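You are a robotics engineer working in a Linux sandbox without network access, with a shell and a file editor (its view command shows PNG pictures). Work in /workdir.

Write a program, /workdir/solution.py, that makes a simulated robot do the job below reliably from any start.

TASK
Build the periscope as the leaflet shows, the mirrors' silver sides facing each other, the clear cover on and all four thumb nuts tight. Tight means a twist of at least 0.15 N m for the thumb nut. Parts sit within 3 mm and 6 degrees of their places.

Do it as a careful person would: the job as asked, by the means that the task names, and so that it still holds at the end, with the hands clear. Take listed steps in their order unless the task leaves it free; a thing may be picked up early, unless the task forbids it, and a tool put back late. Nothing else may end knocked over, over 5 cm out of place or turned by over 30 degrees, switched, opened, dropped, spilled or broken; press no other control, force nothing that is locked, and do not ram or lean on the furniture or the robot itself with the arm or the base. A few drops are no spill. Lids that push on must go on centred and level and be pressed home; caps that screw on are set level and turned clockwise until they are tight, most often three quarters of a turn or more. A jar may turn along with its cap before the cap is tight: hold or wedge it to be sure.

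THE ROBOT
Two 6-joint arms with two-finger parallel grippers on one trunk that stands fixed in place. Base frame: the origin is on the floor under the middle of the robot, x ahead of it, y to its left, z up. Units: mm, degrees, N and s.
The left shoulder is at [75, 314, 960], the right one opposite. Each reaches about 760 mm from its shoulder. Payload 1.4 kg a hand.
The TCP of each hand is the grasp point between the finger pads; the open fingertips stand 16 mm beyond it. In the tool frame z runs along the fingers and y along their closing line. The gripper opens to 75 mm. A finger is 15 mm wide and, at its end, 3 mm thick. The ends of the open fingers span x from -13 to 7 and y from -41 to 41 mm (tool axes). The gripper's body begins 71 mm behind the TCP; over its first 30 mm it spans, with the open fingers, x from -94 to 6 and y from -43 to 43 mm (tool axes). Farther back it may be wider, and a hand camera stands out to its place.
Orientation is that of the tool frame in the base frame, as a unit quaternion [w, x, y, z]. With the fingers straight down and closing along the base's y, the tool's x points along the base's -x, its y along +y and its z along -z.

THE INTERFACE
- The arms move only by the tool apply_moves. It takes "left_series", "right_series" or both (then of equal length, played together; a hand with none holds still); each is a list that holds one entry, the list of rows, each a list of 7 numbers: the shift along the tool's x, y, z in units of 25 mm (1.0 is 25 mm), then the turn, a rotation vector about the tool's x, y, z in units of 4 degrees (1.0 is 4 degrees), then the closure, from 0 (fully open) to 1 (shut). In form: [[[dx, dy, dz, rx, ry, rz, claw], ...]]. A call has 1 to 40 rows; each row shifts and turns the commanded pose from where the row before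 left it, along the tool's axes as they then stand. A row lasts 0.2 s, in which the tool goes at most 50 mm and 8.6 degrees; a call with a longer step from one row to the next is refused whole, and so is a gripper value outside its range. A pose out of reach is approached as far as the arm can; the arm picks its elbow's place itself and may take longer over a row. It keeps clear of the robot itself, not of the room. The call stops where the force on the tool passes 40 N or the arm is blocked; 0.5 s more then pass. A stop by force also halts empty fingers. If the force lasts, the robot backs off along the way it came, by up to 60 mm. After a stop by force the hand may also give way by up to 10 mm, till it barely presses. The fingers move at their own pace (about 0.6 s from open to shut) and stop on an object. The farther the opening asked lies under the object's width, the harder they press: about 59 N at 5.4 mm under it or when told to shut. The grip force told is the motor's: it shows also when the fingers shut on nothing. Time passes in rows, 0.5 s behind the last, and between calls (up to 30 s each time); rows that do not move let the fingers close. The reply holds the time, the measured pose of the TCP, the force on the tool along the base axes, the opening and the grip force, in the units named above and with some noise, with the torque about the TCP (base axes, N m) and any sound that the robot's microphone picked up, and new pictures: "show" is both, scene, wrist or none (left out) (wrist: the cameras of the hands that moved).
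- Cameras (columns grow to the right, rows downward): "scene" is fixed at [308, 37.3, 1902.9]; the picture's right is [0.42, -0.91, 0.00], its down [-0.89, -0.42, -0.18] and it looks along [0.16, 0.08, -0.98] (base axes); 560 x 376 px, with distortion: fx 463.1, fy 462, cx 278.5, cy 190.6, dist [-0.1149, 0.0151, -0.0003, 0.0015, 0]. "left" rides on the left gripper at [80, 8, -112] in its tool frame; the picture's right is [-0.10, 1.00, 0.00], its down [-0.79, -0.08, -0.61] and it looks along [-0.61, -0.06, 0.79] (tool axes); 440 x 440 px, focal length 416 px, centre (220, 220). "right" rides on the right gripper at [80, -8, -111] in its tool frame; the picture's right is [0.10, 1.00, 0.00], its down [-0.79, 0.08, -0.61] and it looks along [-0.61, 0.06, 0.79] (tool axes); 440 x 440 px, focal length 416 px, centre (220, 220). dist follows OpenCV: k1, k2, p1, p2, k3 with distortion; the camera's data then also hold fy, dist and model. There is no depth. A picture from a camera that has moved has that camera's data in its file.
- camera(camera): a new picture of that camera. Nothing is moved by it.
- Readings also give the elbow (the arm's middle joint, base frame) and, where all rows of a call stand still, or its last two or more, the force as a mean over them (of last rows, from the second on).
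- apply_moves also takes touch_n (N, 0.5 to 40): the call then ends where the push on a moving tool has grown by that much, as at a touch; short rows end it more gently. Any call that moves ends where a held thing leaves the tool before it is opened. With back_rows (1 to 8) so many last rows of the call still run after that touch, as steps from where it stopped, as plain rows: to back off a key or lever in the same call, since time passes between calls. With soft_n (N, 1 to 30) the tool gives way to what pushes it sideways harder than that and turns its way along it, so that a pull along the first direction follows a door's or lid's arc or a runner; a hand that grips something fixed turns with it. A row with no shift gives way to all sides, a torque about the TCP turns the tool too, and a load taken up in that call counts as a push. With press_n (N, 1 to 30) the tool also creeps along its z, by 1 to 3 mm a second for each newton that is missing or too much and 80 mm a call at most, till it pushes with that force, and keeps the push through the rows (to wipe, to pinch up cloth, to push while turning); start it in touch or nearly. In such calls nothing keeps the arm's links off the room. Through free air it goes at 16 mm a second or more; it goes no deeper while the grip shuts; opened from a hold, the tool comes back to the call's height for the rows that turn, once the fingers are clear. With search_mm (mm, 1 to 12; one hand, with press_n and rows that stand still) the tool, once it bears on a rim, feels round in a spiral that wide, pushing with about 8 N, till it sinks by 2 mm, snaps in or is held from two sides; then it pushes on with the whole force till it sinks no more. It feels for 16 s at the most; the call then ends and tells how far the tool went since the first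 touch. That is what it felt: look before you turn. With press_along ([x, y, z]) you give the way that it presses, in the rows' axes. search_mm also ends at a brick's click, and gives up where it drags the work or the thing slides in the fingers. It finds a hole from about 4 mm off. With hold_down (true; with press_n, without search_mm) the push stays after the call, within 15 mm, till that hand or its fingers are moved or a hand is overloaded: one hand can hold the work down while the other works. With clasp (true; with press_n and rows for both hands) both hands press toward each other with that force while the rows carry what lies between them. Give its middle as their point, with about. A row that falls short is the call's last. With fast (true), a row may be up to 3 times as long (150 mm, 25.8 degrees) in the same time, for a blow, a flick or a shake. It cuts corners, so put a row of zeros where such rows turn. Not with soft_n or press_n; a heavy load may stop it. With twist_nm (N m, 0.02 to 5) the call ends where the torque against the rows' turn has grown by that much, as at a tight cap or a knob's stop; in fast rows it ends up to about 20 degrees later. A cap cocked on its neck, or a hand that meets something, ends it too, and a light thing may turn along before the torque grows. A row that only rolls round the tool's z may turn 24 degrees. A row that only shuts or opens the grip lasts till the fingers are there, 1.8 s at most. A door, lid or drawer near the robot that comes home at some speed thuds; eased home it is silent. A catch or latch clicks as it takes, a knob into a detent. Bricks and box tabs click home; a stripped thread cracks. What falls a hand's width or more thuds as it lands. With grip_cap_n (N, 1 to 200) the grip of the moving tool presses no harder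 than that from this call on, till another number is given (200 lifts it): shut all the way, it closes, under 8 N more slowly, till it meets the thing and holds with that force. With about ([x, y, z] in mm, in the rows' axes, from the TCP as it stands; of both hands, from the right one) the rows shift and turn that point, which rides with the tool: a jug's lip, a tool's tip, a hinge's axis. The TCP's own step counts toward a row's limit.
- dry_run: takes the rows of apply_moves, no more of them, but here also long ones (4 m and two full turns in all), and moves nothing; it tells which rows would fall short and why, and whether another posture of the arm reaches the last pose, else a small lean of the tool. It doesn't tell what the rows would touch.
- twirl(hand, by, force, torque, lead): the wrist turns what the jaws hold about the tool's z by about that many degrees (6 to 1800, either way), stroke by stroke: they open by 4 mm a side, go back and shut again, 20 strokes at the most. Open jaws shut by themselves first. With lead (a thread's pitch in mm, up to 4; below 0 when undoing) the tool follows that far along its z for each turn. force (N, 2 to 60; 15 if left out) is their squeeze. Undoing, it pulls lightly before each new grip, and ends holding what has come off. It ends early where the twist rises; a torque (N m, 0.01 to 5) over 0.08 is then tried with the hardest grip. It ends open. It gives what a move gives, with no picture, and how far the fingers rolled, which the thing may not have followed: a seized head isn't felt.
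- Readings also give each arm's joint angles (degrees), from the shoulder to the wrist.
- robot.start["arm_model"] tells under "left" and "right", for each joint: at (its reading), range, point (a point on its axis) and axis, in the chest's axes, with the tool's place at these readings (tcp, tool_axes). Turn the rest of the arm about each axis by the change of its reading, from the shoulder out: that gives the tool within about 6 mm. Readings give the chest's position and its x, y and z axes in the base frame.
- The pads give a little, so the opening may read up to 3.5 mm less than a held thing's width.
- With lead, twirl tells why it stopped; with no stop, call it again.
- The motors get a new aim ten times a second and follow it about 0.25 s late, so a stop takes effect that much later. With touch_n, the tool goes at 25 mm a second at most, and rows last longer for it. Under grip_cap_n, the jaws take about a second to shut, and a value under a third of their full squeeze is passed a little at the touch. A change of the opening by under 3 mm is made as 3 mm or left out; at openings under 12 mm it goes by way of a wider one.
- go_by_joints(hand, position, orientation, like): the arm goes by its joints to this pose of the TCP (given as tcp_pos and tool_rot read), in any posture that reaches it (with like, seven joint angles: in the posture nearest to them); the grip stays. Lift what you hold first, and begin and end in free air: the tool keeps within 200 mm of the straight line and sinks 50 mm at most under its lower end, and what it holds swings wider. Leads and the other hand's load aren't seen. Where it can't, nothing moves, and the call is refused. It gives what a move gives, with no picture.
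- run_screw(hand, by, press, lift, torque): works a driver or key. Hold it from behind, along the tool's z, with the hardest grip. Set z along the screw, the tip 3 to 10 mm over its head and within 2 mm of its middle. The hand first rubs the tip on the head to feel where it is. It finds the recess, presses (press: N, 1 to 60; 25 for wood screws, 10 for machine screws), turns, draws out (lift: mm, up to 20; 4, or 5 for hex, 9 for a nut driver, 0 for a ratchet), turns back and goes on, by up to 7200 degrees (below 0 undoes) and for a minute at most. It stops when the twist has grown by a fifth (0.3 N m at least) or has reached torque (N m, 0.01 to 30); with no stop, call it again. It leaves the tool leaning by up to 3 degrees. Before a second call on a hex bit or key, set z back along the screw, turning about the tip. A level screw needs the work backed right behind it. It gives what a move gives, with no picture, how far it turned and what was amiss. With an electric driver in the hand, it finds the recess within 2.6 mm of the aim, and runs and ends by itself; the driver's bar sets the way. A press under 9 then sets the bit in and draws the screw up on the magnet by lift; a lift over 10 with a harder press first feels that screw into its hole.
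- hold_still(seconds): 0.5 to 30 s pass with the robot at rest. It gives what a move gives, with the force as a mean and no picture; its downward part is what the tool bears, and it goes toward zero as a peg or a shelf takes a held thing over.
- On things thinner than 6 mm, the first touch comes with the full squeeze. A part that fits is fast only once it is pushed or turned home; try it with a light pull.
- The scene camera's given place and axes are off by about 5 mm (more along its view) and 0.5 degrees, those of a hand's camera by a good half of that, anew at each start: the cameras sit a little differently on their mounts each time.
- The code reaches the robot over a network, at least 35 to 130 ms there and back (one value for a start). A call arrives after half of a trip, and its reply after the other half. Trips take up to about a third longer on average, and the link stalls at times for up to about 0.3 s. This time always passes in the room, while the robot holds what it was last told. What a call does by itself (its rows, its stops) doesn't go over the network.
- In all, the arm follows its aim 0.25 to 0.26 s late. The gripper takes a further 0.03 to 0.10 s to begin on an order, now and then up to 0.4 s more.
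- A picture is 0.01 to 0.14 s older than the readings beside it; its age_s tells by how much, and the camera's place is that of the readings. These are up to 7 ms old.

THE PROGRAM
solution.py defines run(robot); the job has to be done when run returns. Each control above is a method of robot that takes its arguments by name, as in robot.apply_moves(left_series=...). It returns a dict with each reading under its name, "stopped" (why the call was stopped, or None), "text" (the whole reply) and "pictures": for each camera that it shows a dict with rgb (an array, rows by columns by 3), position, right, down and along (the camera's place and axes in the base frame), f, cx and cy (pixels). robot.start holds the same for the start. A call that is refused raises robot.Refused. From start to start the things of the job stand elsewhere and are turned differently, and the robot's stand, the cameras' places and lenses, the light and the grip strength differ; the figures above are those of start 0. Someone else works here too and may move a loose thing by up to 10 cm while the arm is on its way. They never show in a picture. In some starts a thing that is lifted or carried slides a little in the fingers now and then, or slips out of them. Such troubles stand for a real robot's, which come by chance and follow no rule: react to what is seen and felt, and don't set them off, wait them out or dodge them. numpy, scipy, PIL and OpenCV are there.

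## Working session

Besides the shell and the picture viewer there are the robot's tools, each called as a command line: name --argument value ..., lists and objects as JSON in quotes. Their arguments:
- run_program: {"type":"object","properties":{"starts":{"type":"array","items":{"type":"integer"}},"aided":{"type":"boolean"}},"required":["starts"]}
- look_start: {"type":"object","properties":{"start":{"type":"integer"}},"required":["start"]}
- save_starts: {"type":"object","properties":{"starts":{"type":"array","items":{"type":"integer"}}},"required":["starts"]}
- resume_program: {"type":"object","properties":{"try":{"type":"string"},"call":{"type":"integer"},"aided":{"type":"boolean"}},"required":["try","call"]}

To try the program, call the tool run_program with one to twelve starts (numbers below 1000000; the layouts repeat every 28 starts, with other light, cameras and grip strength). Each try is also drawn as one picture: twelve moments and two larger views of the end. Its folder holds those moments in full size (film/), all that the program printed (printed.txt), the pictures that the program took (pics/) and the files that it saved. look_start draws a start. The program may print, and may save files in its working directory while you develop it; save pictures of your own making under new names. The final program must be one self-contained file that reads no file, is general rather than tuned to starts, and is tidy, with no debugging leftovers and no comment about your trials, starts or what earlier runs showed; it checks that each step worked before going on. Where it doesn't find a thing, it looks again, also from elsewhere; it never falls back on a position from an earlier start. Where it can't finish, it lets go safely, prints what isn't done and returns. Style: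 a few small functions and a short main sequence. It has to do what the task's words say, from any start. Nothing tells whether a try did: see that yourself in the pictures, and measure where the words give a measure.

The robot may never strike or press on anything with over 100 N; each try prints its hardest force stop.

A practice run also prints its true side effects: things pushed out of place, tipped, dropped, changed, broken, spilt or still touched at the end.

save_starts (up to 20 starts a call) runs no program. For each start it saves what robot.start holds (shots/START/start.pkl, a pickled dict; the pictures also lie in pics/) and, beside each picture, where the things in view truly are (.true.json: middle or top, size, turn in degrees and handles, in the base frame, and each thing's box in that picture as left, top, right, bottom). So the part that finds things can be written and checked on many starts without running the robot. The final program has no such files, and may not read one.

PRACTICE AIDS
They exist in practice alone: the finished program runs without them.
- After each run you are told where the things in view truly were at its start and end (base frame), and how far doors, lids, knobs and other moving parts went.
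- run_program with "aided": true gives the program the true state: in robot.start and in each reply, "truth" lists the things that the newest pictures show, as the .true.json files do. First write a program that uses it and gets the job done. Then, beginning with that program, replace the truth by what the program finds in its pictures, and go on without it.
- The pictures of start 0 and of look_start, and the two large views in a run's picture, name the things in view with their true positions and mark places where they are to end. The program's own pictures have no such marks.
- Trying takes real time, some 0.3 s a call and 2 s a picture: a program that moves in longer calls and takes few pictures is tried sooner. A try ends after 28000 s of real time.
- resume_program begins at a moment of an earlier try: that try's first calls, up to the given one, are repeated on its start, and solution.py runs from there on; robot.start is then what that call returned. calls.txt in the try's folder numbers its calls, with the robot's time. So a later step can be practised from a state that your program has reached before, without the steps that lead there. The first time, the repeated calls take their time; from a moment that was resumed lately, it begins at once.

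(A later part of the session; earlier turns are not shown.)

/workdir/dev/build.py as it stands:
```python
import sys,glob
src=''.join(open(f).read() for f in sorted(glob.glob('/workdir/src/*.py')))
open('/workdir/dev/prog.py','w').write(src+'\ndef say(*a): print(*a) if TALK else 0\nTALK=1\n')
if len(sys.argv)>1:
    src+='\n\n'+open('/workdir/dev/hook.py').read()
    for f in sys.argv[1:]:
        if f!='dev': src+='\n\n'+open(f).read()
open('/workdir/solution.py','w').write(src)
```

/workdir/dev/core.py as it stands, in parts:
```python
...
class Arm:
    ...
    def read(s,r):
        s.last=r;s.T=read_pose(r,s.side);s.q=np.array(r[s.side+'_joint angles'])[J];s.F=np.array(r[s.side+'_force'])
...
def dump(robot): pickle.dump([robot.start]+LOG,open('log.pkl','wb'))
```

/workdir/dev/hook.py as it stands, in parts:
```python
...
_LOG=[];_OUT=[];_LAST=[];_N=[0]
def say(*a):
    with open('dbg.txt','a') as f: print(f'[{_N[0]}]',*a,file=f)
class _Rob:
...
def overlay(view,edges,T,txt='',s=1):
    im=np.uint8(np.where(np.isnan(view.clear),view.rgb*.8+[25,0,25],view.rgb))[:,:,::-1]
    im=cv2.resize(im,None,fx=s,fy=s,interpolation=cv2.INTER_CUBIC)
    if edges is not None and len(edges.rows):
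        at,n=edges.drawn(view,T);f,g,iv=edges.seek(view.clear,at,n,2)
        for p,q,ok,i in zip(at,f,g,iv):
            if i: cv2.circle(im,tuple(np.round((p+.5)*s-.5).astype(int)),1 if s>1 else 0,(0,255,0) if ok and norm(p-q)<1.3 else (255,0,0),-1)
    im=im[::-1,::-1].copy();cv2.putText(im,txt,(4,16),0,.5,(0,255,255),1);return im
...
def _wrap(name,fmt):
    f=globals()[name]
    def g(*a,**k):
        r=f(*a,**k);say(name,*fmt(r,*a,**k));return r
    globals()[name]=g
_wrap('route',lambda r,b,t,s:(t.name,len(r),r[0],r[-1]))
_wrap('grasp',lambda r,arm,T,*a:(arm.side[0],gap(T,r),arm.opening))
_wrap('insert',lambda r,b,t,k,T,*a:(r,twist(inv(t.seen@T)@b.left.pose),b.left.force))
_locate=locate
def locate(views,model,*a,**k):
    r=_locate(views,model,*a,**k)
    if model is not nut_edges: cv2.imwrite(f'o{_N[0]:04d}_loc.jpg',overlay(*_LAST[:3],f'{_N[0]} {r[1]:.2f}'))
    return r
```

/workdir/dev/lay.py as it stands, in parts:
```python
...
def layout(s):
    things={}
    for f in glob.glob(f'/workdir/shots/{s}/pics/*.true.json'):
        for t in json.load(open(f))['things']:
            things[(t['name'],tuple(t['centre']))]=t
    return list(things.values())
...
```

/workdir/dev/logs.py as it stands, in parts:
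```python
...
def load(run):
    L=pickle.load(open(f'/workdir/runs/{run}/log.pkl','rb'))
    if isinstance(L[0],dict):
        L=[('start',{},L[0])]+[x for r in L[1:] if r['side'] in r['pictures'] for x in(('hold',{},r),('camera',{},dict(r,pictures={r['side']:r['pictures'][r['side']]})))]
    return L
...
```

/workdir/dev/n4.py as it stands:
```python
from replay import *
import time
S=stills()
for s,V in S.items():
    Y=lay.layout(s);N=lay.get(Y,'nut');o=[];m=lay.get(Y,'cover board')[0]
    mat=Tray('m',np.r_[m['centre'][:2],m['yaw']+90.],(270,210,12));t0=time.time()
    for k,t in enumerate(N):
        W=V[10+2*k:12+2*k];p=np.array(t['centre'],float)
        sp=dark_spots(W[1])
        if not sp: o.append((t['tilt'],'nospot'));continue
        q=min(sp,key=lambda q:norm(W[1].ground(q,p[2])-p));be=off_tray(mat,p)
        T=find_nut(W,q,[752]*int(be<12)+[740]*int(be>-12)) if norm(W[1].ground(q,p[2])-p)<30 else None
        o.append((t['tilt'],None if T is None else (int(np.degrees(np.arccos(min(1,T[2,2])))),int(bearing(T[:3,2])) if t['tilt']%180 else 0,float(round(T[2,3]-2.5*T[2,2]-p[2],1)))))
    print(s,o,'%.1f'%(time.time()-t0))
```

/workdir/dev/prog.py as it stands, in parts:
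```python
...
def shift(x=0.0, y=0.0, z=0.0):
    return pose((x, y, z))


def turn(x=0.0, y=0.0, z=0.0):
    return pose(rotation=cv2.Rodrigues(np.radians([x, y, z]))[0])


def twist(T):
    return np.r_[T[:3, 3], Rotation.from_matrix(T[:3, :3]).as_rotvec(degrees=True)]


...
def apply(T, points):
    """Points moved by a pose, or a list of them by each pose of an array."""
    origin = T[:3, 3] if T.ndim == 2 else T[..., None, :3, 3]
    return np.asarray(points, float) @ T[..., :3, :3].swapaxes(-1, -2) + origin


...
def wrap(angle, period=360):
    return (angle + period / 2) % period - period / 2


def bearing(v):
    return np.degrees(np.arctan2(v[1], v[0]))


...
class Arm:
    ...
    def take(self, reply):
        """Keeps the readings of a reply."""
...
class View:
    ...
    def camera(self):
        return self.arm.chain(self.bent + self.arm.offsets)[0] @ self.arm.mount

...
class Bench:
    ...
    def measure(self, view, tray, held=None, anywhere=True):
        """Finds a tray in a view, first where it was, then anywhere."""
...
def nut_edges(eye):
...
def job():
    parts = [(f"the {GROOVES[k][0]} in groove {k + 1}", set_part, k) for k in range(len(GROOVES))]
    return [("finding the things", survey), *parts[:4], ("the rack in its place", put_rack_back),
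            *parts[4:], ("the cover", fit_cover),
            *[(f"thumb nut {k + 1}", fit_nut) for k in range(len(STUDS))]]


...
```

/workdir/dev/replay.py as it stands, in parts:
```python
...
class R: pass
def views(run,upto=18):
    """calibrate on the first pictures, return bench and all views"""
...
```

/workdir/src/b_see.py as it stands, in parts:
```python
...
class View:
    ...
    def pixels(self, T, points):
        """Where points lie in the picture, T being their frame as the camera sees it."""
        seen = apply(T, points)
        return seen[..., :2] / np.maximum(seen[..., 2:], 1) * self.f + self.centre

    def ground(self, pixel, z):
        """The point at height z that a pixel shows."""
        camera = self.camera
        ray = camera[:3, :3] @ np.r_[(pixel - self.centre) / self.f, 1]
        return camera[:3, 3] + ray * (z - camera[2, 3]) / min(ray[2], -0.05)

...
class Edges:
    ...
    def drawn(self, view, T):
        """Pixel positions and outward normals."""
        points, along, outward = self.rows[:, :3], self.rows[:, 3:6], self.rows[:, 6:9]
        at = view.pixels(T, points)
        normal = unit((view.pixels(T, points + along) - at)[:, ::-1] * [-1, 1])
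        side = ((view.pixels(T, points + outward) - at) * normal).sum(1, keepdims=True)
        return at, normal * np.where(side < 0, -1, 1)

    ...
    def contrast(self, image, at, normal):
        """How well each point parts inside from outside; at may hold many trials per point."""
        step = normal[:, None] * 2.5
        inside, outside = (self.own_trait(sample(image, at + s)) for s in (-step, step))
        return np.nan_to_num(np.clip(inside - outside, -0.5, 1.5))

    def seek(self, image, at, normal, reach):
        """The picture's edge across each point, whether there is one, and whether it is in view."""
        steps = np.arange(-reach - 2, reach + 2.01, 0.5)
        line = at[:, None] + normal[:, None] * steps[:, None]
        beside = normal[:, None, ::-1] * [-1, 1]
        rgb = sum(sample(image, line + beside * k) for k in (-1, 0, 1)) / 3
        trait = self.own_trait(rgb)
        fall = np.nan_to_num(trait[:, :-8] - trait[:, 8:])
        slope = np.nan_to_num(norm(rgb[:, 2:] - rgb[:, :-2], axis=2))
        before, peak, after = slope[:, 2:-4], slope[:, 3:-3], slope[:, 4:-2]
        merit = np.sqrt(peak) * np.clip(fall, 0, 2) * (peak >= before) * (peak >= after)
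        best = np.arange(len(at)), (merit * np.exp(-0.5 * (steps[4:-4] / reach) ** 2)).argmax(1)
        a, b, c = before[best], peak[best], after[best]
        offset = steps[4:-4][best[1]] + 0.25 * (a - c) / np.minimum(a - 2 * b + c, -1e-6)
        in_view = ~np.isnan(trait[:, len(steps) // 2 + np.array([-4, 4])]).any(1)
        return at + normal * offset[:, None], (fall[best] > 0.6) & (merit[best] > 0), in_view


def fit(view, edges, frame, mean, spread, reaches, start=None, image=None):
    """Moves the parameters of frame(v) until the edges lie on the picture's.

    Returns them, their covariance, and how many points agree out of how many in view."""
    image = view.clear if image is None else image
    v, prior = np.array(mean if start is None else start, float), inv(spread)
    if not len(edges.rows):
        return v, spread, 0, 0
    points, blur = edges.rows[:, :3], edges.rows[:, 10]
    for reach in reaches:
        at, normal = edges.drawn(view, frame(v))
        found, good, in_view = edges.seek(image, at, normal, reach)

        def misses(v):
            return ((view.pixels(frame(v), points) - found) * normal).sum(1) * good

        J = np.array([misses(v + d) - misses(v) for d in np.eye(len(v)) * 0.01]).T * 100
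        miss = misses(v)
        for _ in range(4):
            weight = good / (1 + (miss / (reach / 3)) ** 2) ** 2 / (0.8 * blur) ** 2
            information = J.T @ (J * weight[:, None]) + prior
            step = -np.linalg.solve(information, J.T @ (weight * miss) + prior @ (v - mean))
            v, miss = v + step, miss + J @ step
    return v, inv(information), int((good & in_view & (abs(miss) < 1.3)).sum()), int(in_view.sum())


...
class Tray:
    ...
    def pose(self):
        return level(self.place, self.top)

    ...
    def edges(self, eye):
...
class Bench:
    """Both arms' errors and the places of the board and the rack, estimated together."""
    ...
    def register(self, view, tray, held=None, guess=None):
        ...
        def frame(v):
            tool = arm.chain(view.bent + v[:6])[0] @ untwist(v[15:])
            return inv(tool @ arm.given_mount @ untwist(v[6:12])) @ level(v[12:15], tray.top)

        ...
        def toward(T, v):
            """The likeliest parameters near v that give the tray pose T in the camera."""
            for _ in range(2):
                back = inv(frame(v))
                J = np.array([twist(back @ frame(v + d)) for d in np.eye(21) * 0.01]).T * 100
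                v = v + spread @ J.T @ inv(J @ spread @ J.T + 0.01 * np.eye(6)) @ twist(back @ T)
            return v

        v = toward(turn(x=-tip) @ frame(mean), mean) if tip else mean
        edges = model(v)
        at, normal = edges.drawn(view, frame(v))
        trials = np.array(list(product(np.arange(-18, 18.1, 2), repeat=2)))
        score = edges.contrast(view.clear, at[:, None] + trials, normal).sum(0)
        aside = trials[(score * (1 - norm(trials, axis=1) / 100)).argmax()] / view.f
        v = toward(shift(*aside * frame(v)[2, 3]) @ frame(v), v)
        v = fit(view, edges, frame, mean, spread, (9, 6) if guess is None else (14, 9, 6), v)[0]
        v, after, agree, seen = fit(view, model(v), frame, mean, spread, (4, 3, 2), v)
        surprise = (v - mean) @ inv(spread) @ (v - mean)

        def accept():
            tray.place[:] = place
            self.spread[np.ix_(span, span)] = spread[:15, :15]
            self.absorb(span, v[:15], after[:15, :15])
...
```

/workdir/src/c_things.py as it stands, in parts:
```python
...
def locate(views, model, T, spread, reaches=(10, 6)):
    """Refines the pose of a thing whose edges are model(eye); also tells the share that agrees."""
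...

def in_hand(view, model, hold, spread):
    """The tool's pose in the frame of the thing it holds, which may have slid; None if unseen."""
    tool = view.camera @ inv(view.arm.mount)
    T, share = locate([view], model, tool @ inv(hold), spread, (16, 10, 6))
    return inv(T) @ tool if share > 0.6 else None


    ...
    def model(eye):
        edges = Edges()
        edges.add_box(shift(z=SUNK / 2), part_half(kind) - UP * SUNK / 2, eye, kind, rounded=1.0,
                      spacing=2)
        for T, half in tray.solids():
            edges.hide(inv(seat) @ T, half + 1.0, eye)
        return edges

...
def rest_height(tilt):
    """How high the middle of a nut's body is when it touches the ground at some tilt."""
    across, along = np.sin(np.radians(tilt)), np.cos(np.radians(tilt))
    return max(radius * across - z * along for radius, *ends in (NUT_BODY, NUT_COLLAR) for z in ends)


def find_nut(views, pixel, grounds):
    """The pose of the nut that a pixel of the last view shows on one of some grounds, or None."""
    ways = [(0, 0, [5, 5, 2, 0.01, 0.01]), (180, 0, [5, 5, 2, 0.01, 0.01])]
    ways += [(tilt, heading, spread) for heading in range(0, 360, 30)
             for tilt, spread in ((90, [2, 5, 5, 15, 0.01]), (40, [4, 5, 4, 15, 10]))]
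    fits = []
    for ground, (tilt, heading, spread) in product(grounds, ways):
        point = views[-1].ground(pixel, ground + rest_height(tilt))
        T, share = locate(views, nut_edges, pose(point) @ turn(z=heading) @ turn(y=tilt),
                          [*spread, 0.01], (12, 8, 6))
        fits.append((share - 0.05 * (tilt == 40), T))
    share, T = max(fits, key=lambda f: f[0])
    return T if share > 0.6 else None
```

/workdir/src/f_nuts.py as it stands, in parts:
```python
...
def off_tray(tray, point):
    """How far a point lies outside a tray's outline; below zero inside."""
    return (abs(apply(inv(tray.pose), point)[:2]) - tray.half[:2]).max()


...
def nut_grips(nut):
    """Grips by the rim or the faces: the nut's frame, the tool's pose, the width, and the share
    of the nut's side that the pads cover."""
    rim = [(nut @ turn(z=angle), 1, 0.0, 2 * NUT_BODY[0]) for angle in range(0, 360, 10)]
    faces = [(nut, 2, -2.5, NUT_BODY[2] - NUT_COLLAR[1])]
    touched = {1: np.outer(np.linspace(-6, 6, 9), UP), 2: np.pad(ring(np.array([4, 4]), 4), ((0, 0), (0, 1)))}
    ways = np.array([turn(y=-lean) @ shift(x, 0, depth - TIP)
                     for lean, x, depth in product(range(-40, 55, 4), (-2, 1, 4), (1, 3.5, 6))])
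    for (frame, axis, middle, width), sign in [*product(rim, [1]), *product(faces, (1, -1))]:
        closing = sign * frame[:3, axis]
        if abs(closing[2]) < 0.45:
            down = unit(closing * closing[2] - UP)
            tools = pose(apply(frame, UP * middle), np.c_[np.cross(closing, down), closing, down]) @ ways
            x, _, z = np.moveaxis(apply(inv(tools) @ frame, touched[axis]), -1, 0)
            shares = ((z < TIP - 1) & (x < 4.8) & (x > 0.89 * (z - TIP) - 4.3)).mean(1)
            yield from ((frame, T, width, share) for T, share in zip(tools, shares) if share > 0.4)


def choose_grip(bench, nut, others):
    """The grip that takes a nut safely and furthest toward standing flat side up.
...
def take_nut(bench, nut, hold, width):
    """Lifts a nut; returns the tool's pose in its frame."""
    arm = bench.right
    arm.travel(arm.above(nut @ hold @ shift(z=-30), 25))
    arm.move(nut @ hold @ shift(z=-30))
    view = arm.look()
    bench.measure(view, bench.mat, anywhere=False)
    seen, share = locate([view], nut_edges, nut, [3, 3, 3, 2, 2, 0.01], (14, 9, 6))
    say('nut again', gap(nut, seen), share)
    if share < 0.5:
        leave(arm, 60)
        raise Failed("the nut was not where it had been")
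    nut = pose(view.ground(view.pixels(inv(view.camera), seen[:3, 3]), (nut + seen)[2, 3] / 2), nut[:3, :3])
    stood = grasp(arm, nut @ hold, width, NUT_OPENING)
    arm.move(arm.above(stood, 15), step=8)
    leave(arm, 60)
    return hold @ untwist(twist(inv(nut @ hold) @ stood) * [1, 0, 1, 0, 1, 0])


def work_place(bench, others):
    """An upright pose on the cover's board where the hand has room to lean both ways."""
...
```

View /workdir/v/a.png

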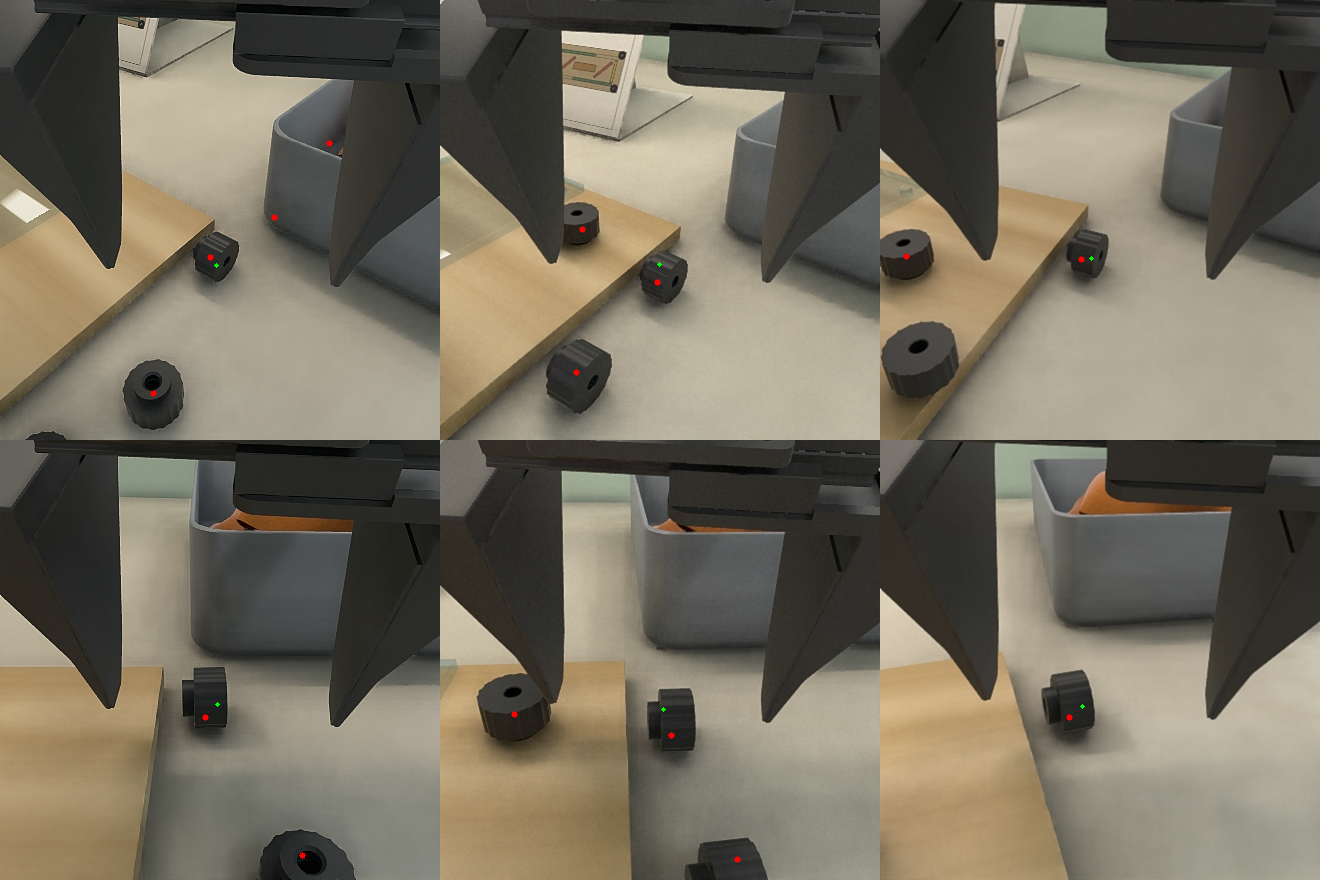

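```bash
cd /workdir && python - <<'E'
s=open('src/b_see.py').read()
s=s.replace('''    def seek(self, image''','''    def best_shift(self, view, T, reach):
        """The shift in pixels that best lays the edges on the picture's."""
        at, normal = self.drawn(view, T)
        trials = np.array(list(product(np.arange(-reach, reach + 0.1, 2), repeat=2)))
        score = self.contrast(view.clear, at[:, None] + trials, normal).sum(0)
        return trials[(score * (1 - norm(trials, axis=1) / 100)).argmax()]

    def seek(self, image''')
old=s[s.index("        at, normal = edges.drawn(view, frame(v))\n        trials = np.array(list(product(np.arange(-18"):s.index("        v = toward(shift(*aside")]
s=s.replace(old,"        aside = edges.best_shift(view, frame(v), 18) / view.f\n")
open('src/b_see.py','w').write(s)
s=open('src/c_things.py').read()
old=s[s.index("        point = views[-1].ground(pixel, ground"):s.index("        fits.append((share - 0.05")]
new='''        T = pose(views[-1].ground(pixel, ground + rest_height(tilt))) @ turn(z=heading) @ turn(y=tilt)
        T, share = locate(views, nut_edges, slid(views[-1], nut_edges, T), [*spread, 0.01], (8, 6))
'''
s=s.replace(old,new)
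s=s.replace('''def in_hand(''','''def slid(view, model, T):
    """A pose shifted on its level to where the picture shows the thing's outline."""
    seen = inv(view.camera) @ T
    pixel = view.pixels(seen, np.zeros(3)) + model(inv(seen)[:3, 3]).best_shift(view, seen, 26)
    return pose(view.ground(pixel, T[2, 3]), T[:3, :3])


def in_hand(''')
open('src/c_things.py','w').write(s)
s=open('src/f_nuts.py').read()
s=s.replace("locate([view], nut_edges, nut, [3, 3, 3, 2, 2, 0.01], (14, 9, 6))","locate([view], nut_edges, slid(view, nut_edges, nut), [3, 3, 3, 2, 2, 0.01])")
open('src/f_nuts.py','w').write(s)
E
python dev/build.py dev; cd dev; python n4.py
cat > g1.py <<'E'
from replay import *
import time
L=load('010_start7');r=R();r.start=L[0][2]
for s in range(28):
    b=Bench(r);Y=lay.layout(s);g=lambda n:(lambda t:np.r_[t['centre'][:2],t['yaw']].astype(float))(lay.get(Y,n)[0])
    b.rack.place[:]=g('rack')+[0,0,90];b.mat.place[:]=g('cover board')+[0,0,90];b.board.place[:]=(b.mat.place[0]-60,b.mat.place[1]+260,70)
    N=lay.get(Y,'nut');t0=time.time()
    for t in N:
        p=np.array(t['centre'],float);far=norm(p[:2]-b.right.root[:2])
        if t['tilt']==0 and far<590 and abs(off_tray(b.mat,p)-14)>12: continue
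        if t['tilt']%180: 
            l=apply(inv(b.mat.pose),p);e=abs(l[:2])-b.mat.half[:2];k=e.argmax();hd=bearing(b.mat.pose[:3,k]*np.sign(l[k]))
            if t['tilt']==90: hd=min((t['yaw']+90,t['yaw']-90),key=lambda h:abs(wrap(h-hd)))
        else: hd=0
        T=pose(p)@turn(z=hd)@turn(y=t['tilt'])@shift(z=2.5)
        others=[np.array(u['centre'],float) for u in N if u is not t and (u['tilt']>0 or t['tilt']==0 and u['centre'][0]>p[0])]
        print(s,'r%.0f'%far,end=' ')
        try: choose_grip(b,T,others)
        except Failed as e: print(e)
    if s%4==1: work_place(b,[]);print('%.1f'%(time.time()-t0))
E
python g1.py | sed 's/grip //' | cut -c1-150
```

```text
0 [(0, (0, 0, 2.2)), (180, (179, 0, 1.1)), (26, (25, -100, 2.8)), (0, (0, 0, 2.5))] 2.0
1 [(180, (179, 0, 0.4)), (90, (89, -89, 0.9)), (180, (179, 0, 0.5)), (90, (89, -86, -0.1))] 2.0
4 [(0, (0, 0, 1.0)), (0, (0, 0, 0.5)), (0, (0, 0, 0.2)), (0, (0, 0, -1.1))] 3.1
8 [(53, (52, -174, 1.5)), (42, (41, -109, 0.9)), (0, (0, 0, 1.7)), (0, (0, 0, 1.2))] 2.7
9 [(90, (89, -152, 3.0)), (180, (179, 0, 3.1)), (180, None), (0, (0, 0, 1.8))] 1.7
10 [(0, (0, 0, 2.0)), (0, (0, 0, 1.0)), (0, (0, 0, 1.6)), (49, (48, 175, 2.0))] 3.3
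16 [(0, (0, 0, 1.1)), (0, (0, 0, 0.7)), (90, (89, -174, 2.9)), (0, (0, 0, -0.0))] 2.2
18 [(90, (89, -176, 1.1)), (90, (89, -87, 0.0)), (0, (0, 0, 0.2)), (51, (49, -86, -0.1))] 3.2
19 [(0, (0, 0, -1.5)), (0, (0, 0, -0.7)), (90, (89, -87, -1.3)), (90, (89, -91, -2.6))] 2.2
21 [(0, (0, 0, -0.3)), (0, None), (0, (0, 0, -0.7)), (0, (0, 0, -1.1))] 1.7
25 [(0, (0, 0, -2.0)), (0, (0, 0, -1.9)), (42, (42, -56, -0.9)), (90, (89, -39, -2.6))] 2.7
26 [(0, (0, 0, 1.3)), (0, (0, 0, -0.2)), (0, (0, 0, 0.7)), (90, (89, -82, -0.8))] 2.7
0 r683 tilt 180 [ 743.  -276.   746.5] az 20 lean 52 side -0 room 8.0 clear 2.7 share 0.56 cost 2.00 w 26 -38
0 r436 tilt 26 [ 496.   -310.1   753.25] az -90 lean 12 side 0 room 30.1 clear 5.9 share 1.00 cost 1.00 w 26 38
1 r430 tilt 180 [ 482.  -382.   746.5] az -90 lean -40 side 0 room 12.3 clear 3.0 share 0.67 cost 2.17 w 26 44
1 r344 tilt 90 [ 395.  -382.5  753. ] az -90 lean -40 side 0 room 26.2 clear 5.7 share 1.00 cost 1.15 w 26 44
1 r480 tilt 180 [ 531.  -394.   746.5] az -100 lean -40 side 0 room 5.5 clear 3.0 share 0.67 cost 2.17 w 26 44
1 r554 tilt 90 [ 610.09 -368.5   753.  ] az -87 lean -4 side 10 room 4.3 clear 3.1 share 1.00 cost 2.00 w 26 -4
work place [ 410. -302.  752.] -75.0 19.771187536894075 29.58815272864925
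0.7
2 r578 tilt 180 [ 629.  -402.   746.5] az -0 lean 44 side 0 room 49.4 clear 3.0 share 0.56 cost 2.22 w 26 -38
2 r527 tilt 180 [ 578.  -398.   746.5] az -120 lean -40 side 0 room 19.9 clear 3.0 share 0.67 cost 2.17 w 26 44
3 r386 tilt 90 [ 376.26 -523.49  753.  ] az -77 lean -35 side 10 room 5.3 clear 3.5 share 1.00 cost 1.25 w 26 44
5 r342 tilt 0 [ 395.  -367.   751.5] az -0 lean -0 side 0 room 46.7 clear 5.5 share 0.89 cost 0.00 w 26 None
work place [ 460. -352.  752.] 75.0 18.763691468030004 33.19171402197305
0.3
6 r605 tilt 90 [ 655.5  -419.09  753.  ] az -2 lean 32 side 0 room 10.7 clear 4.2 share 1.00 cost 2.00 w 26 32
7 r380 tilt 0 [ 428.  -395.   751.5] az 100 lean -0 side 0 room 9.2 clear 3.7 share 0.89 cost 0.00 w 26 None
7 r287 tilt 90 [ 323.35 -416.48  753.  ] az -82 lean -40 side 0 room 21.4 clear 5.7 share 1.00 cost 1.15 w 26 44
8 r350 tilt 53 [ 402.  -364.   753.5] az 0 lean 16 side 0 room 27.6 clear 5.3 share 1.00 cost 1.03 w 26 -36
8 r445 tilt 42 [ 491.   -412.67  753.86] az 90 lean 8 side 0 room 15.5 clear 5.5 share 1.00 cost 1.00 w 26 -34
9 r373 tilt 90 [ 417.75 -398.1   753.  ] az 26 lean 52 side 0 room 9.0 clear 3.8 share 1.00 cost 1.00 w 26 -38
9 r568 tilt 180 [ 617.  -410.   746.5] az -130 lean -40 side 0 room 9.4 clear 3.0 share 0.67 cost 2.17 w 26 44
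9 r485 tilt 180 [ 526.  -435.   746.5] az -110 lean -40 side 0 room 11.9 clear 3.0 share 0.67 cost 2.17 w 26 44
9 r617 tilt 0 [ 675.  -353.   763.5] az -0 lean 32 side 0 room 4.4 clear 4.3 share 0.89 cost 0.53 w 26 None
work place [ 488.15 -334.1   752.  ] 75.0 9.382469517591872 36.09867292769404
0.4
10 r344 tilt 49 [ 400.12 -339.9   753.64] az -3 lean 12 side 0 room 30.9 clear 4.8 share 1.00 cost 1.03 w 26 -36
11 r412 tilt 0 [ 472.  -311.   751.5] az 90 lean -0 side 0 room 32.4 clear 3.6 share 0.89 cost 0.00 w 26 None
11 r514 tilt 52 [ 574.   -310.97  753.54] az -90 lean -12 side 0 room 4.7 clear 5.9 share 1.00 cost 1.00 w 26 40
12 r509 tilt 90 [ 564.74 -366.49  753.  ] az -89 lean -35 side 10 room 10.6 clear 2.8 share 1.00 cost 1.25 w 26 44
12 r325 tilt 180 [ 365.  -413.   746.5] az -70 lean -40 side 0 room 9.3 clear 3.0 share 0.67 cost 2.17 w 26 44
13 r398 tilt 180 [ 443.  -408.   746.5] az -90 lean -40 side 0 room 14.4 clear 3.0 share 0.67 cost 2.17 w 26 44
13 r496 tilt 0 [ 552.  -359.   751.5] az 90 lean -0 side 0 room 20.2 clear 5.4 share 0.89 cost 0.00 w 26 None
work place [ 408.1  -275.12  752.  ] -59.99999999999999 11.014001264184799 31.146634352425963
0.4
14 r370 tilt 0 [ 413.  -411.   751.5] az 30 lean -0 side 0 room 46.9 clear 3.0 share 0.89 cost 0.00 w 26 None
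14 r488 tilt 0 [ 535.  -411.   751.5] az 90 lean -0 side 0 room 19.9 clear 3.6 share 0.89 cost 0.00 w 26 None
14 r579 tilt 0 [ 628.  -411.   751.5] az -70 lean 36 side 0 room 4.0 clear 2.2 share 0.89 cost 0.59 w 26 None
15 r456 tilt 90 [ 508.86 -386.35  753.  ] az -65 lean -28 side 10 room 3.9 clear 3.2 share 1.00 cost 1.45 w 26 44
16 r360 tilt 90 [ 393.51 -429.26  753.  ] az 6 lean 44 side 0 room 4.4 clear 3.8 share 1.00 cost 1.20 w 26 -38
17 r374 tilt 0 [ 433.  -330.   751.5] az 80 lean -0 side 0 room 39.4 clear 5.5 share 0.89 cost 0.00 w 26 None
work place [ 421.36 -268.58  752.  ] -75.0 21.63119872482106 21.132581360246547
0.3
18 r280 tilt 90 [ 336.5  -320.13  753.  ] az 3 lean -24 side 0 room 25.7 clear 5.0 share 1.00 cost 2.00 w 26 -24
18 r510 tilt 90 [ 564.13 -383.5   753.  ] az -87 lean 16 side 0 room 13.4 clear 5.3 share 1.00 cost 2.00 w 26 16
18 r449 tilt 51 [ 504.07 -367.94  753.57] az -88 lean -12 side 0 room 29.0 clear 5.1 share 1.00 cost 1.03 w 26 38
19 r517 tilt 90 [ 562.13 -424.5   753.  ] az -87 lean 16 side 0 room 11.4 clear 5.3 share 1.00 cost 2.00 w 26 16
19 r586 tilt 90 [ 634.96 -417.5   753.  ] az 89 lean -0 side -20 room 20.0 clear 4.3 share 0.67 cost 2.00 w 26 0
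20 r437 tilt 50 [ 493.   -360.92  753.61] az -90 lean -12 side 0 room 34.4 clear 5.8 share 1.00 cost 1.00 w 26 38
21 r442 tilt 0 [ 472.  -461.   751.5] az 90 lean -0 side 0 room 12.0 clear 3.6 share 0.89 cost 0.00 w 26 None
21 r528 tilt 0 [ 560.  -470.   751.5] az -130 lean -4 side 0 room 12.3 clear 3.1 share 0.89 cost 0.07 w 26 None
work place [ 360. -402.  752.] -75.0 10.268738338510587 29.58815272864925
0.4
22 r371 tilt 90 [ 405.77 -429.13  753.  ] az 27 lean 52 side 0 room 12.7 clear 3.8 share 1.00 cost 1.00 w 26 -38
22 r627 tilt 0 [ 682.  -379.   763.5] az -0 lean 36 side 0 room 7.7 clear 4.3 share 0.89 cost 0.59 w 26 None
23 r319 tilt 0 [ 373.  -361.   751.5] az 60 lean -0 side 0 room 31.4 clear 4.1 share 0.89 cost 0.00 w 26 None
23 r445 tilt 90 [ 500.13 -368.5   753.  ] az -87 lean -40 side 0 room 4.5 clear 5.7 share 1.00 cost 1.15 w 26 44
24 r567 tilt 180 [ 620.  -388.   746.5] az -120 lean -40 side 0 room 4.6 clear 3.0 share 0.67 cost 2.17 w 26 44
24 r492 tilt 51 [ 548.   -360.94  753.57] az -90 lean -16 side 0 room 8.7 clear 4.6 share 1.00 cost 1.03 w 26 36
25 r413 tilt 42 [ 469.   -360.67  753.86] az 90 lean 8 side 0 room 22.0 clear 4.3 share 1.00 cost 1.00 w 26 -34
25 r595 tilt 90 [ 657.  -320.5  753. ] az -37 lean 40 side 0 room 20.5 clear 2.2 share 1.00 cost 2.00 w 26 40
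work place [ 410. -302.  752.] -75.0 19.771187536894075 29.58815272864925
0.2
26 r583 tilt 90 [ 622.3  -456.48  753.  ] az 93 lean -24 side -10 room 14.1 clear 4.1 share 1.00 cost 2.00 w 26 -24
27 r347 tilt 51 [ 401.06 -354.03  753.57] az 1 lean 16 side 0 room 26.9 clear 5.4 share 1.00 cost 1.03 w 26 -36
27 r622 tilt 0 [ 679.  -365.   763.5] az -0 lean 36 side 0 room 10.1 clear 4.3 share 0.89 cost 0.59 w 26 None
```

```bash
cd /workdir && sed -i 's/range(-40, 55, 4)/range(-36, 55, 4)/' src/f_nuts.py && python - <<'E'
s=open('dev/hook.py').read()
s=s.replace("_wrap('route',lambda r,b,t,s:(t.name,len(r),r[0],r[-1]))","_wrap('route',lambda r,b,t,s:(t.name,None) if r is None else (t.name,len(r),r[0],r[-1]))")
s=s.replace("_wrap('insert',lambda r,b,t,k,T,*a:(r,twist(inv(t.seen@T)@b.left.pose),b.left.force))","_wrap('insert',lambda r,b,t,k,T,*a:(r,t.name,k))")
s=s.replace("    if model is not nut_edges: cv2.imwrite","    if len(views)==1: cv2.imwrite")
s+='''
_fn=find_nut
def find_nut(views,*a):
    T=_fn(views,*a);say('find_nut',None if T is None else (T[:3,3],T[:3,2]))
    v=views[-1];cv2.imwrite(f'o{_N[0]:04d}_nut.jpg',overlay(v,None if T is None else nut_edges(apply(inv(T),v.camera[:3,3])),None if T is None else inv(v.camera)@T,f'{_N[0]}'));return T
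_AK=('claw','balance','given_mount','command');_TK=('filled','covered','nuts','seen');_BK=('spread','cover','pulled','mirror_turned','spots')
def keep(b,steps):
    D=dict(start=_LOG[0][2],state=b.state,left=len(steps),n=_N[0],b={k:getattr(b,k) for k in _BK},
      arms=[{k:getattr(a,k) for k in _AK} for a in(b.left,b.right)],trays=[{k:getattr(a,k) for k in _TK} for a in(b.board,b.rack,b.mat)])
    _pk.dump(D,open(f'state_{_N[0]:04d}.pkl','wb'));say('TIME',b.left.reply['time_s'],b.right.reply['time_s'],'real %.0f cpu %.0f'%(_time.time()-_T0,_time.process_time()))
_T0=_time.time()
def restore(robot,f):
    D=_pk.load(open(f,'rb'));now=robot.start;robot.start=D['start'];_LOG[0]=('start',{},D['start']);b=Bench(robot);b.state[:]=D['state'];_N[0]=D['n']
    b.__dict__.update(D['b'])
    for o,d in zip((b.left,b.right,b.board,b.rack,b.mat),D['arms']+D['trays']): o.__dict__.update(d)
    for a in(b.left,b.right): a.take(now);a.command=a.reading
    return b,job()[-D['left']:] if D['left'] else []
'''
open('dev/hook.py','w').write(s)
E
python dev/build.py dev && python -c "import solution"
```

```text
(no output)
```

run_program --starts '[0,7,9]'

```text
start 0: the program ran to its end; ended at 765 s after 635 calls; force stops 0; side effects: ps cover is still touched; picture: runs/014_start0/film.png
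truly, at the start (base frame, mm): grooved periscope board middle [558.0, 157.0, 782.0], turned -163.0 degrees; long wall middle [653.0, 388.0, 776.0], turned -90.0 degrees; long wall middle [601.0, 388.0, 776.0], turned -90.0 degrees; end wall middle [549.0, 440.0, 776.0], turned -90.0 degrees; end wall middle [549.0, 336.0, 776.0], turned -90.0 degrees; window pane middle [497.0, 440.0, 776.0], turned -90.0 degrees; window pane middle [497.0, 336.0, 776.0], turned -90.0 degrees; red-backed mirror middle [445.0, 440.0, 776.0], turned -90.0 degrees; red-backed mirror middle [445.0, 336.0, 776.0], turned -90.0 degrees; periscope cover middle [550.0, -156.0, 768.0], turned 0.0 degrees; thumb nut middle [575.0, -285.0, 761.0], turned -111.0 degrees; thumb nut middle [743.0, -276.0, 749.0], turned -9.0 degrees; thumb nut middle [496.0, -309.0, 751.0], turned 102.0 degrees; thumb nut middle [646.0, -262.0, 761.0], turned -90.0 degrees; wall rack middle [549.0, 388.0, 748.0], turned -90.0 degrees; cover board middle [550.0, -192.0, 746.0], turned -90.0 degrees
truly, at the end (base frame, mm): grooved periscope board middle [466.0, 126.0, 782.0], turned -144.0 degrees; long wall middle [521.0, 118.0, 777.0], turned -144.0 degrees; long wall middle [411.0, 134.0, 777.0], turned -144.0 degrees; end wall middle [550.0, 187.0, 777.0], turned 126.0 degrees; end wall middle [382.0, 64.0, 777.0], turned 126.0 degrees; window pane middle [500.0, 199.0, 777.0], turned -144.0 degrees; window pane middle [432.0, 53.0, 777.0], turned -144.0 degrees; red-backed mirror middle [519.0, 165.0, 777.0], turned -99.0 degrees; red-backed mirror middle [413.0, 88.0, 782.0], turned 81.0 degrees; periscope cover middle [180.0, -67.0, 104.0], turned -123.0 degrees; thumb nut middle [575.0, -285.0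, 761.0], turned -111.0 degrees; thumb nut middle [743.0, -276.0, 749.0], turned -9.0 degrees; thumb nut middle [496.0, -309.0, 751.0], turned 102.0 degrees; thumb nut middle [646.0, -262.0, 761.0], turned -90.0 degrees; wall rack middle [524.0, 390.0, 748.0], turned -94.0 degrees
fit_cover: the board is not where the arm can work on it
fit_cover: the cover is not to be seen
fit_cover: the cover is not to be seen
fit_cover: the cover is not to be seen
fit_cover: the cover is not to be seen
Not done: the cover; thumb nut 1; thumb nut 2; thumb nut 3; thumb nut 4

start 7: the program ran to its end; ended at 326 s after 258 calls; force stops 0; side effects: none; picture: runs/014_start7/film.png
truly, at the start (base frame, mm): grooved periscope board middle [503.0, 10.0, 782.0], turned 96.0 degrees; long wall middle [553.0, 288.0, 776.0], turned -90.0 degrees; long wall middle [501.0, 288.0, 776.0], turned -90.0 degrees; end wall middle [449.0, 340.0, 776.0], turned -90.0 degrees; end wall middle [449.0, 236.0, 776.0], turned -90.0 degrees; window pane middle [397.0, 340.0, 776.0], turned -90.0 degrees; window pane middle [397.0, 236.0, 776.0], turned -90.0 degrees; red-backed mirror middle [345.0, 340.0, 776.0], turned -90.0 degrees; red-backed mirror middle [345.0, 236.0, 776.0], turned -90.0 degrees; periscope cover middle [421.0, -241.0, 768.0], turned 6.0 degrees; thumb nut middle [428.0, -395.0, 749.0], turned -129.0 degrees; thumb nut middle [418.0, -346.0, 761.0], turned -143.0 degrees; thumb nut middle [360.0, -357.0, 761.0], turned -173.0 degrees; thumb nut middle [323.0, -414.0, 753.0], turned 8.0 degrees; cover board middle [425.0, -277.0, 746.0], turned -84.0 degrees; wall rack middle [449.0, 288.0, 748.0], turned -90.0 degrees
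truly, at the end (base frame, mm): grooved periscope board middle [431.0, 26.0, 782.0], turned 54.0 degrees; long wall middle [553.0, 288.0, 776.0], turned -90.0 degrees; long wall middle [501.0, 288.0, 776.0], turned -90.0 degrees; end wall middle [449.0, 339.0, 776.0], turned -90.0 degrees; end wall middle [370.0, -59.0, 777.0], turned 145.0 degrees; window pane middle [397.0, 236.0, 776.0], turned -90.0 degrees; red-backed mirror middle [345.0, 236.0, 776.0], turned -90.0 degrees; periscope cover middle [421.0, -241.0, 768.0], turned 6.0 degrees; thumb nut middle [428.0, -395.0, 749.0], turned -129.0 degrees; thumb nut middle [418.0, -346.0, 761.0], turned -143.0 degrees; thumb nut middle [360.0, -357.0, 761.0], turned -173.0 degrees; thumb nut middle [323.0, -414.0, 753.0], turned 8.0 degrees; cover board middle [425.0, -277.0, 746.0], turned -84.0 degrees; wall rack middle [449.0, 288.0, 748.0], turned -90.0 degrees; periscope leaflet middle [779.0, 66.0, 873.0], turned -86.0 degrees
set_part: the end wall does not go into its groove
^^^^^^^^^^^^^^^^^^^^^^^^^^^^^^^^^^^^^^^^^^^^^^^
    return _wrapreduction(a, np.maximum, 'max', axis, None, out,
                          keepdims=keepdims, initial=initial, where=where)
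    return ufunc.reduce(obj, axis, dtype, out, **passkwargs)
           ~~~~~~~~~~~~^^^^^^^^^^^^^^^^^^^^^^^^^^^^^^^^^^^^^
ValueError: zero-size array to reduction operation maximum which has no identity

start 9: the program ran to its end; ended at 98 s after 64 calls; force stops 0; side effects: none; picture: runs/014_start9/film.png
truly, at the start (base frame, mm): grooved periscope board middle [590.0, 11.0, 782.0], turned -118.0 degrees; long wall middle [653.0, 288.0, 776.0], turned -90.0 degrees; long wall middle [601.0, 288.0, 776.0], turned -90.0 degrees; end wall middle [549.0, 340.0, 776.0], turned -90.0 degrees; end wall middle [549.0, 236.0, 776.0], turned -90.0 degrees; window pane middle [497.0, 340.0, 776.0], turned -90.0 degrees; window pane middle [497.0, 236.0, 776.0], turned -90.0 degrees; red-backed mirror middle [445.0, 340.0, 776.0], turned -90.0 degrees; red-backed mirror middle [445.0, 236.0, 776.0], turned -90.0 degrees; periscope cover middle [574.0, -235.0, 768.0], turned 2.0 degrees; thumb nut middle [420.0, -397.0, 753.0], turned 116.0 degrees; thumb nut middle [617.0, -410.0, 749.0], turned -72.0 degrees; thumb nut middle [526.0, -435.0, 749.0], turned 28.0 degrees; thumb nut middle [675.0, -353.0, 761.0], turned 20.0 degrees; wall rack middle [549.0, 288.0, 748.0], turned -90.0 degrees; cover board middle [576.0, -271.0, 746.0], turned -88.0 degrees
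truly, at the end (base frame, mm): grooved periscope board middle [590.0, 11.0, 782.0], turned -118.0 degrees; long wall middle [653.0, 288.0, 776.0], turned -90.0 degrees; long wall middle [601.0, 288.0, 776.0], turned -90.0 degrees; end wall middle [549.0, 340.0, 776.0], turned -90.0 degrees; end wall middle [549.0, 236.0, 776.0], turned -90.0 degrees; window pane middle [497.0, 340.0, 776.0], turned -90.0 degrees; window pane middle [497.0, 236.0, 776.0], turned -90.0 degrees; red-backed mirror middle [445.0, 340.0, 776.0], turned -90.0 degrees; red-backed mirror middle [445.0, 236.0, 776.0], turned -90.0 degrees; periscope cover middle [574.0, -235.0, 768.0], turned 2.0 degrees; thumb nut middle [420.0, -397.0, 753.0], turned 116.0 degrees; thumb nut middle [617.0, -410.0, 749.0], turned -72.0 degrees; thumb nut middle [526.0, -435.0, 749.0], turned 28.0 degrees; thumb nut middle [675.0, -353.0, 761.0], turned 20.0 degrees
set_part: the board is out of reach
set_part: the board is out of reach
set_part: the board is out of reach
set_part: the board is out of reach
set_part: the board is out of reach
Not done: the end wall in groove 1; the end wall in groove 2; the long wall in groove 3; the long wall in groove 4; the rack in its place; the pane in groove 5; the pane in groove 6; the mirror in groove 7; the mirror in groove 8; the cover; thumb nut 1; thumb nut 2; thumb nut 3; thumb nut 4
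```

```bash
cd /workdir; cat > dev/d.sh <<'E'
#!/bin/bash
# usage: d.sh run [from] [to] : filtered debug log
awk -v a=${2:-0} -v b=${3:-99999} '{n=substr($1,2)+0; if(n>=a&&n<=b)print}' /workdir/runs/$1/dbg.txt | grep -v "${4:-\] measure.*True}" | cut -c1-${W:-170}
E
chmod +x dev/d.sh; dev/d.sh 014_start0 | head -120
```

```text
[47] measure r cover's board False [51, 51] [ 559.53 -185.37    0.88] d [0. 0. 0.] local 
[50] DONE finding the things
[50] TIME 36.1 76.0 real 104 cpu 9
[50] route board 10 [563.82 161.92  18.02] [473.82 121.92  36.02]
[67] grasp l [-0.41 -0.56 -0.72 -0.01  0.16 -0.01] 16.2
[95] grasp l [-0.52 -0.63 -2.12 -0.03  0.4  -0.11] 7.2
[105] in hand end wall [-2.22  0.07  1.31  0.05  0.18 -0.06]
[112]   corner 0 [-6.48 -0.27  8.33 -0.08  5.11 -0.14] [ 0.  -0.2  2.4]
[116] insert True board 0
[119] seating 0 [-0.02 -0.06 -0.35  0.24  1.05 -0.19] 0.9803921568627451
[119] DONE the end wall in groove 1
[119] TIME 167.5 82.2 real 231 cpu 12
[135] grasp l [-0.62  0.03 -1.19 -0.16  0.04  0.19] 7.2
[145] in hand end wall [ 0.36  0.   -1.09 -0.1   0.77  0.02]
[154]   corner 0 [ 6.14 -0.    7.34 -0.1  -4.97  0.03] [-1.2  0.3  1.3]
[157] insert False board 1
[166] in hand end wall [ 0.32  0.01 -1.08 -0.11  3.33  0.04]
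[174]   corner 0 [ 5.64 -0.27  8.33 -0.06 -5.07  0.01] [ 0.2 -0.6  1.5]
[178] insert True board 1
[181] seating 1 [-0.09  0.04  0.22 -0.53 -0.88  0.19] 0.9873417721518988
[181] DONE the end wall in groove 2
[181] TIME 237.7 82.2 real 351 cpu 13
[181] route rack 4 [551.28 393.67   0.68] [521.28 393.67  -5.32]
[194] grasp l [-0.19 -0.14  0.36  0.18  0.24 -0.03] 7.2
[221] grasp l [-1.   -0.62 -0.77  0.05  0.32 -0.21] 7.0
[231] in hand long wall None
[234]   corner 0 [ 7.79  0.06  3.46 -0.06 -5.12  0.16] [-0.3  0.7  1.6]
[238] insert True board 2
[241] seating 2 [-0.03  0.14  0.04 -0.28 -0.27  0.14] 1.0
[241] DONE the long wall in groove 3
[241] TIME 311.2 82.2 real 472 cpu 15
[241] route rack 7 [524.29 393.65  -4.37] [464.29 393.65  -4.37]
[252] grasp l [ 0.07 -0.11  1.04  0.02 -0.02 -0.  ] 7.2
[262] route rack 2 [481.92 396.08  -2.75] [471.92 396.08  -8.75]
[276] grasp l [ 0.07 -0.34 -0.26 -0.07  0.08 -0.19] 7.2
[304] grasp l [ 1.06  0.57  0.02 -0.05 -0.03 -0.07] 7.0
[314] in hand long wall [ 0.83 -0.11 -1.71 -0.03 -0.61 -0.08]
[323]   corner 0 [-6.04 -0.2   8.29  0.06  5.04 -0.04] [ 0.3 -1.3  1.5]
[327] insert True board 3
[330] seating 3 [-0.01 -0.03  0.47  0.06 -0.43  0.1 ] 1.0
[330] DONE the long wall in groove 4
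[330] TIME 412.5 82.2 real 619 cpu 18
[330] route rack 8 [478.36 398.39  -7.3 ] [548.36 398.39  -1.3 ]
[341] grasp l [-0.31 -0.22 -0.54  0.04  0.13  0.04] 7.2
[351] DONE the rack in its place
[351] TIME 441.6 82.2 real 666 cpu 20
[364] grasp l [-0.68 -0.41 -1.1   0.03  0.06  0.02] 7.2
[374] in hand pane [-0.03  0.04 -1.14 -0.13  1.56 -0.  ]
[383]   corner 0 [-5.3  -1.11  7.47  0.07  5.   -0.05] [0.9 0.  1. ]
[387] insert True board 4
[390] seating 4 [ 0.13  0.24 -1.2   0.76  0.28  0.03] 0.8705882352941177
[390] DONE the pane in groove 5
[390] TIME 483.9 82.2 real 734 cpu 20
[403] grasp l [-0.04 -0.07 -0.52  0.14  0.12 -0.06] 7.2
[413] in hand pane [-0.79 -0.01 -0.36 -0.13  1.36 -0.05]
[421]   corner 0 [-5.12 -0.83  7.54 -0.22  4.73  0.02] [ 1.4 -1.1  0.5]
[425] insert True board 5
[428] seating 5 [-0.01 -0.05  0.59 -0.01 -1.03 -0.01] 0.9882352941176471
[428] DONE the pane in groove 6
[428] TIME 524.9 82.2 real 805 cpu 21
[442] grasp l [ 0.61  0.64  0.25  0.3  -0.26 -0.06] 7.2
[452] in hand mirror [-1.98  0.03  0.48 -0.17  1.69  0.03]
[461]   corner 0 [ 6.38  0.12  8.01  0.32 -5.18  0.05] [-3.8  0.9 -0.6]
[465] insert True board 6
[468] seating 6 [ 0.04 -0.16  0.63 -0.46 -0.53 -0.01] 0.8795180722891566
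[468] DONE the mirror in groove 7
[468] TIME 569.7 82.2 real 876 cpu 22
[483] grasp l [ 1.13 -0.04  0.29 -0.13 -0.4  -0.07] 7.2
[494] in hand mirror [ 0.29  0.07 -0.34 -0.06  0.92  0.01]
[497]   corner 0 [ 7.07  0.06  4.78  0.12 -4.97 -0.16] [-1.   0.5  3.1]
[501] insert True board 7
[504] seating 7 [-0.17 -0.17  0.34  0.31 -1.09 -0.1 ] 0.927710843373494
[504] DONE the mirror in groove 8
[504] TIME 615.8 82.2 real 950 cpu 22
[523] grasp r [-0.18 -0.16 -0.37  0.07  0.31  0.08] 21.7
[528] measure r board False [82, 150] [469.67 127.15  36.72] d [0. 0. 0.] local 
[536] measure r board False [80, 146] [470.48 128.93  36.86] d [0. 0. 0.] local 
[548] measure r board False [74, 137] [470.7  129.67  36.95] d [0. 0. 0.] local 
[552] FAILED fit_cover () the board is not where the arm can work on it
[554]   ! apply_moves {'grip_cap_n': 200} None ['heard: thud, thud']
[572] FAILED fit_cover () the cover is not to be seen
[592] FAILED fit_cover () the cover is not to be seen
[612] FAILED fit_cover () the cover is not to be seen
[632] FAILED fit_cover () the cover is not to be seen
```

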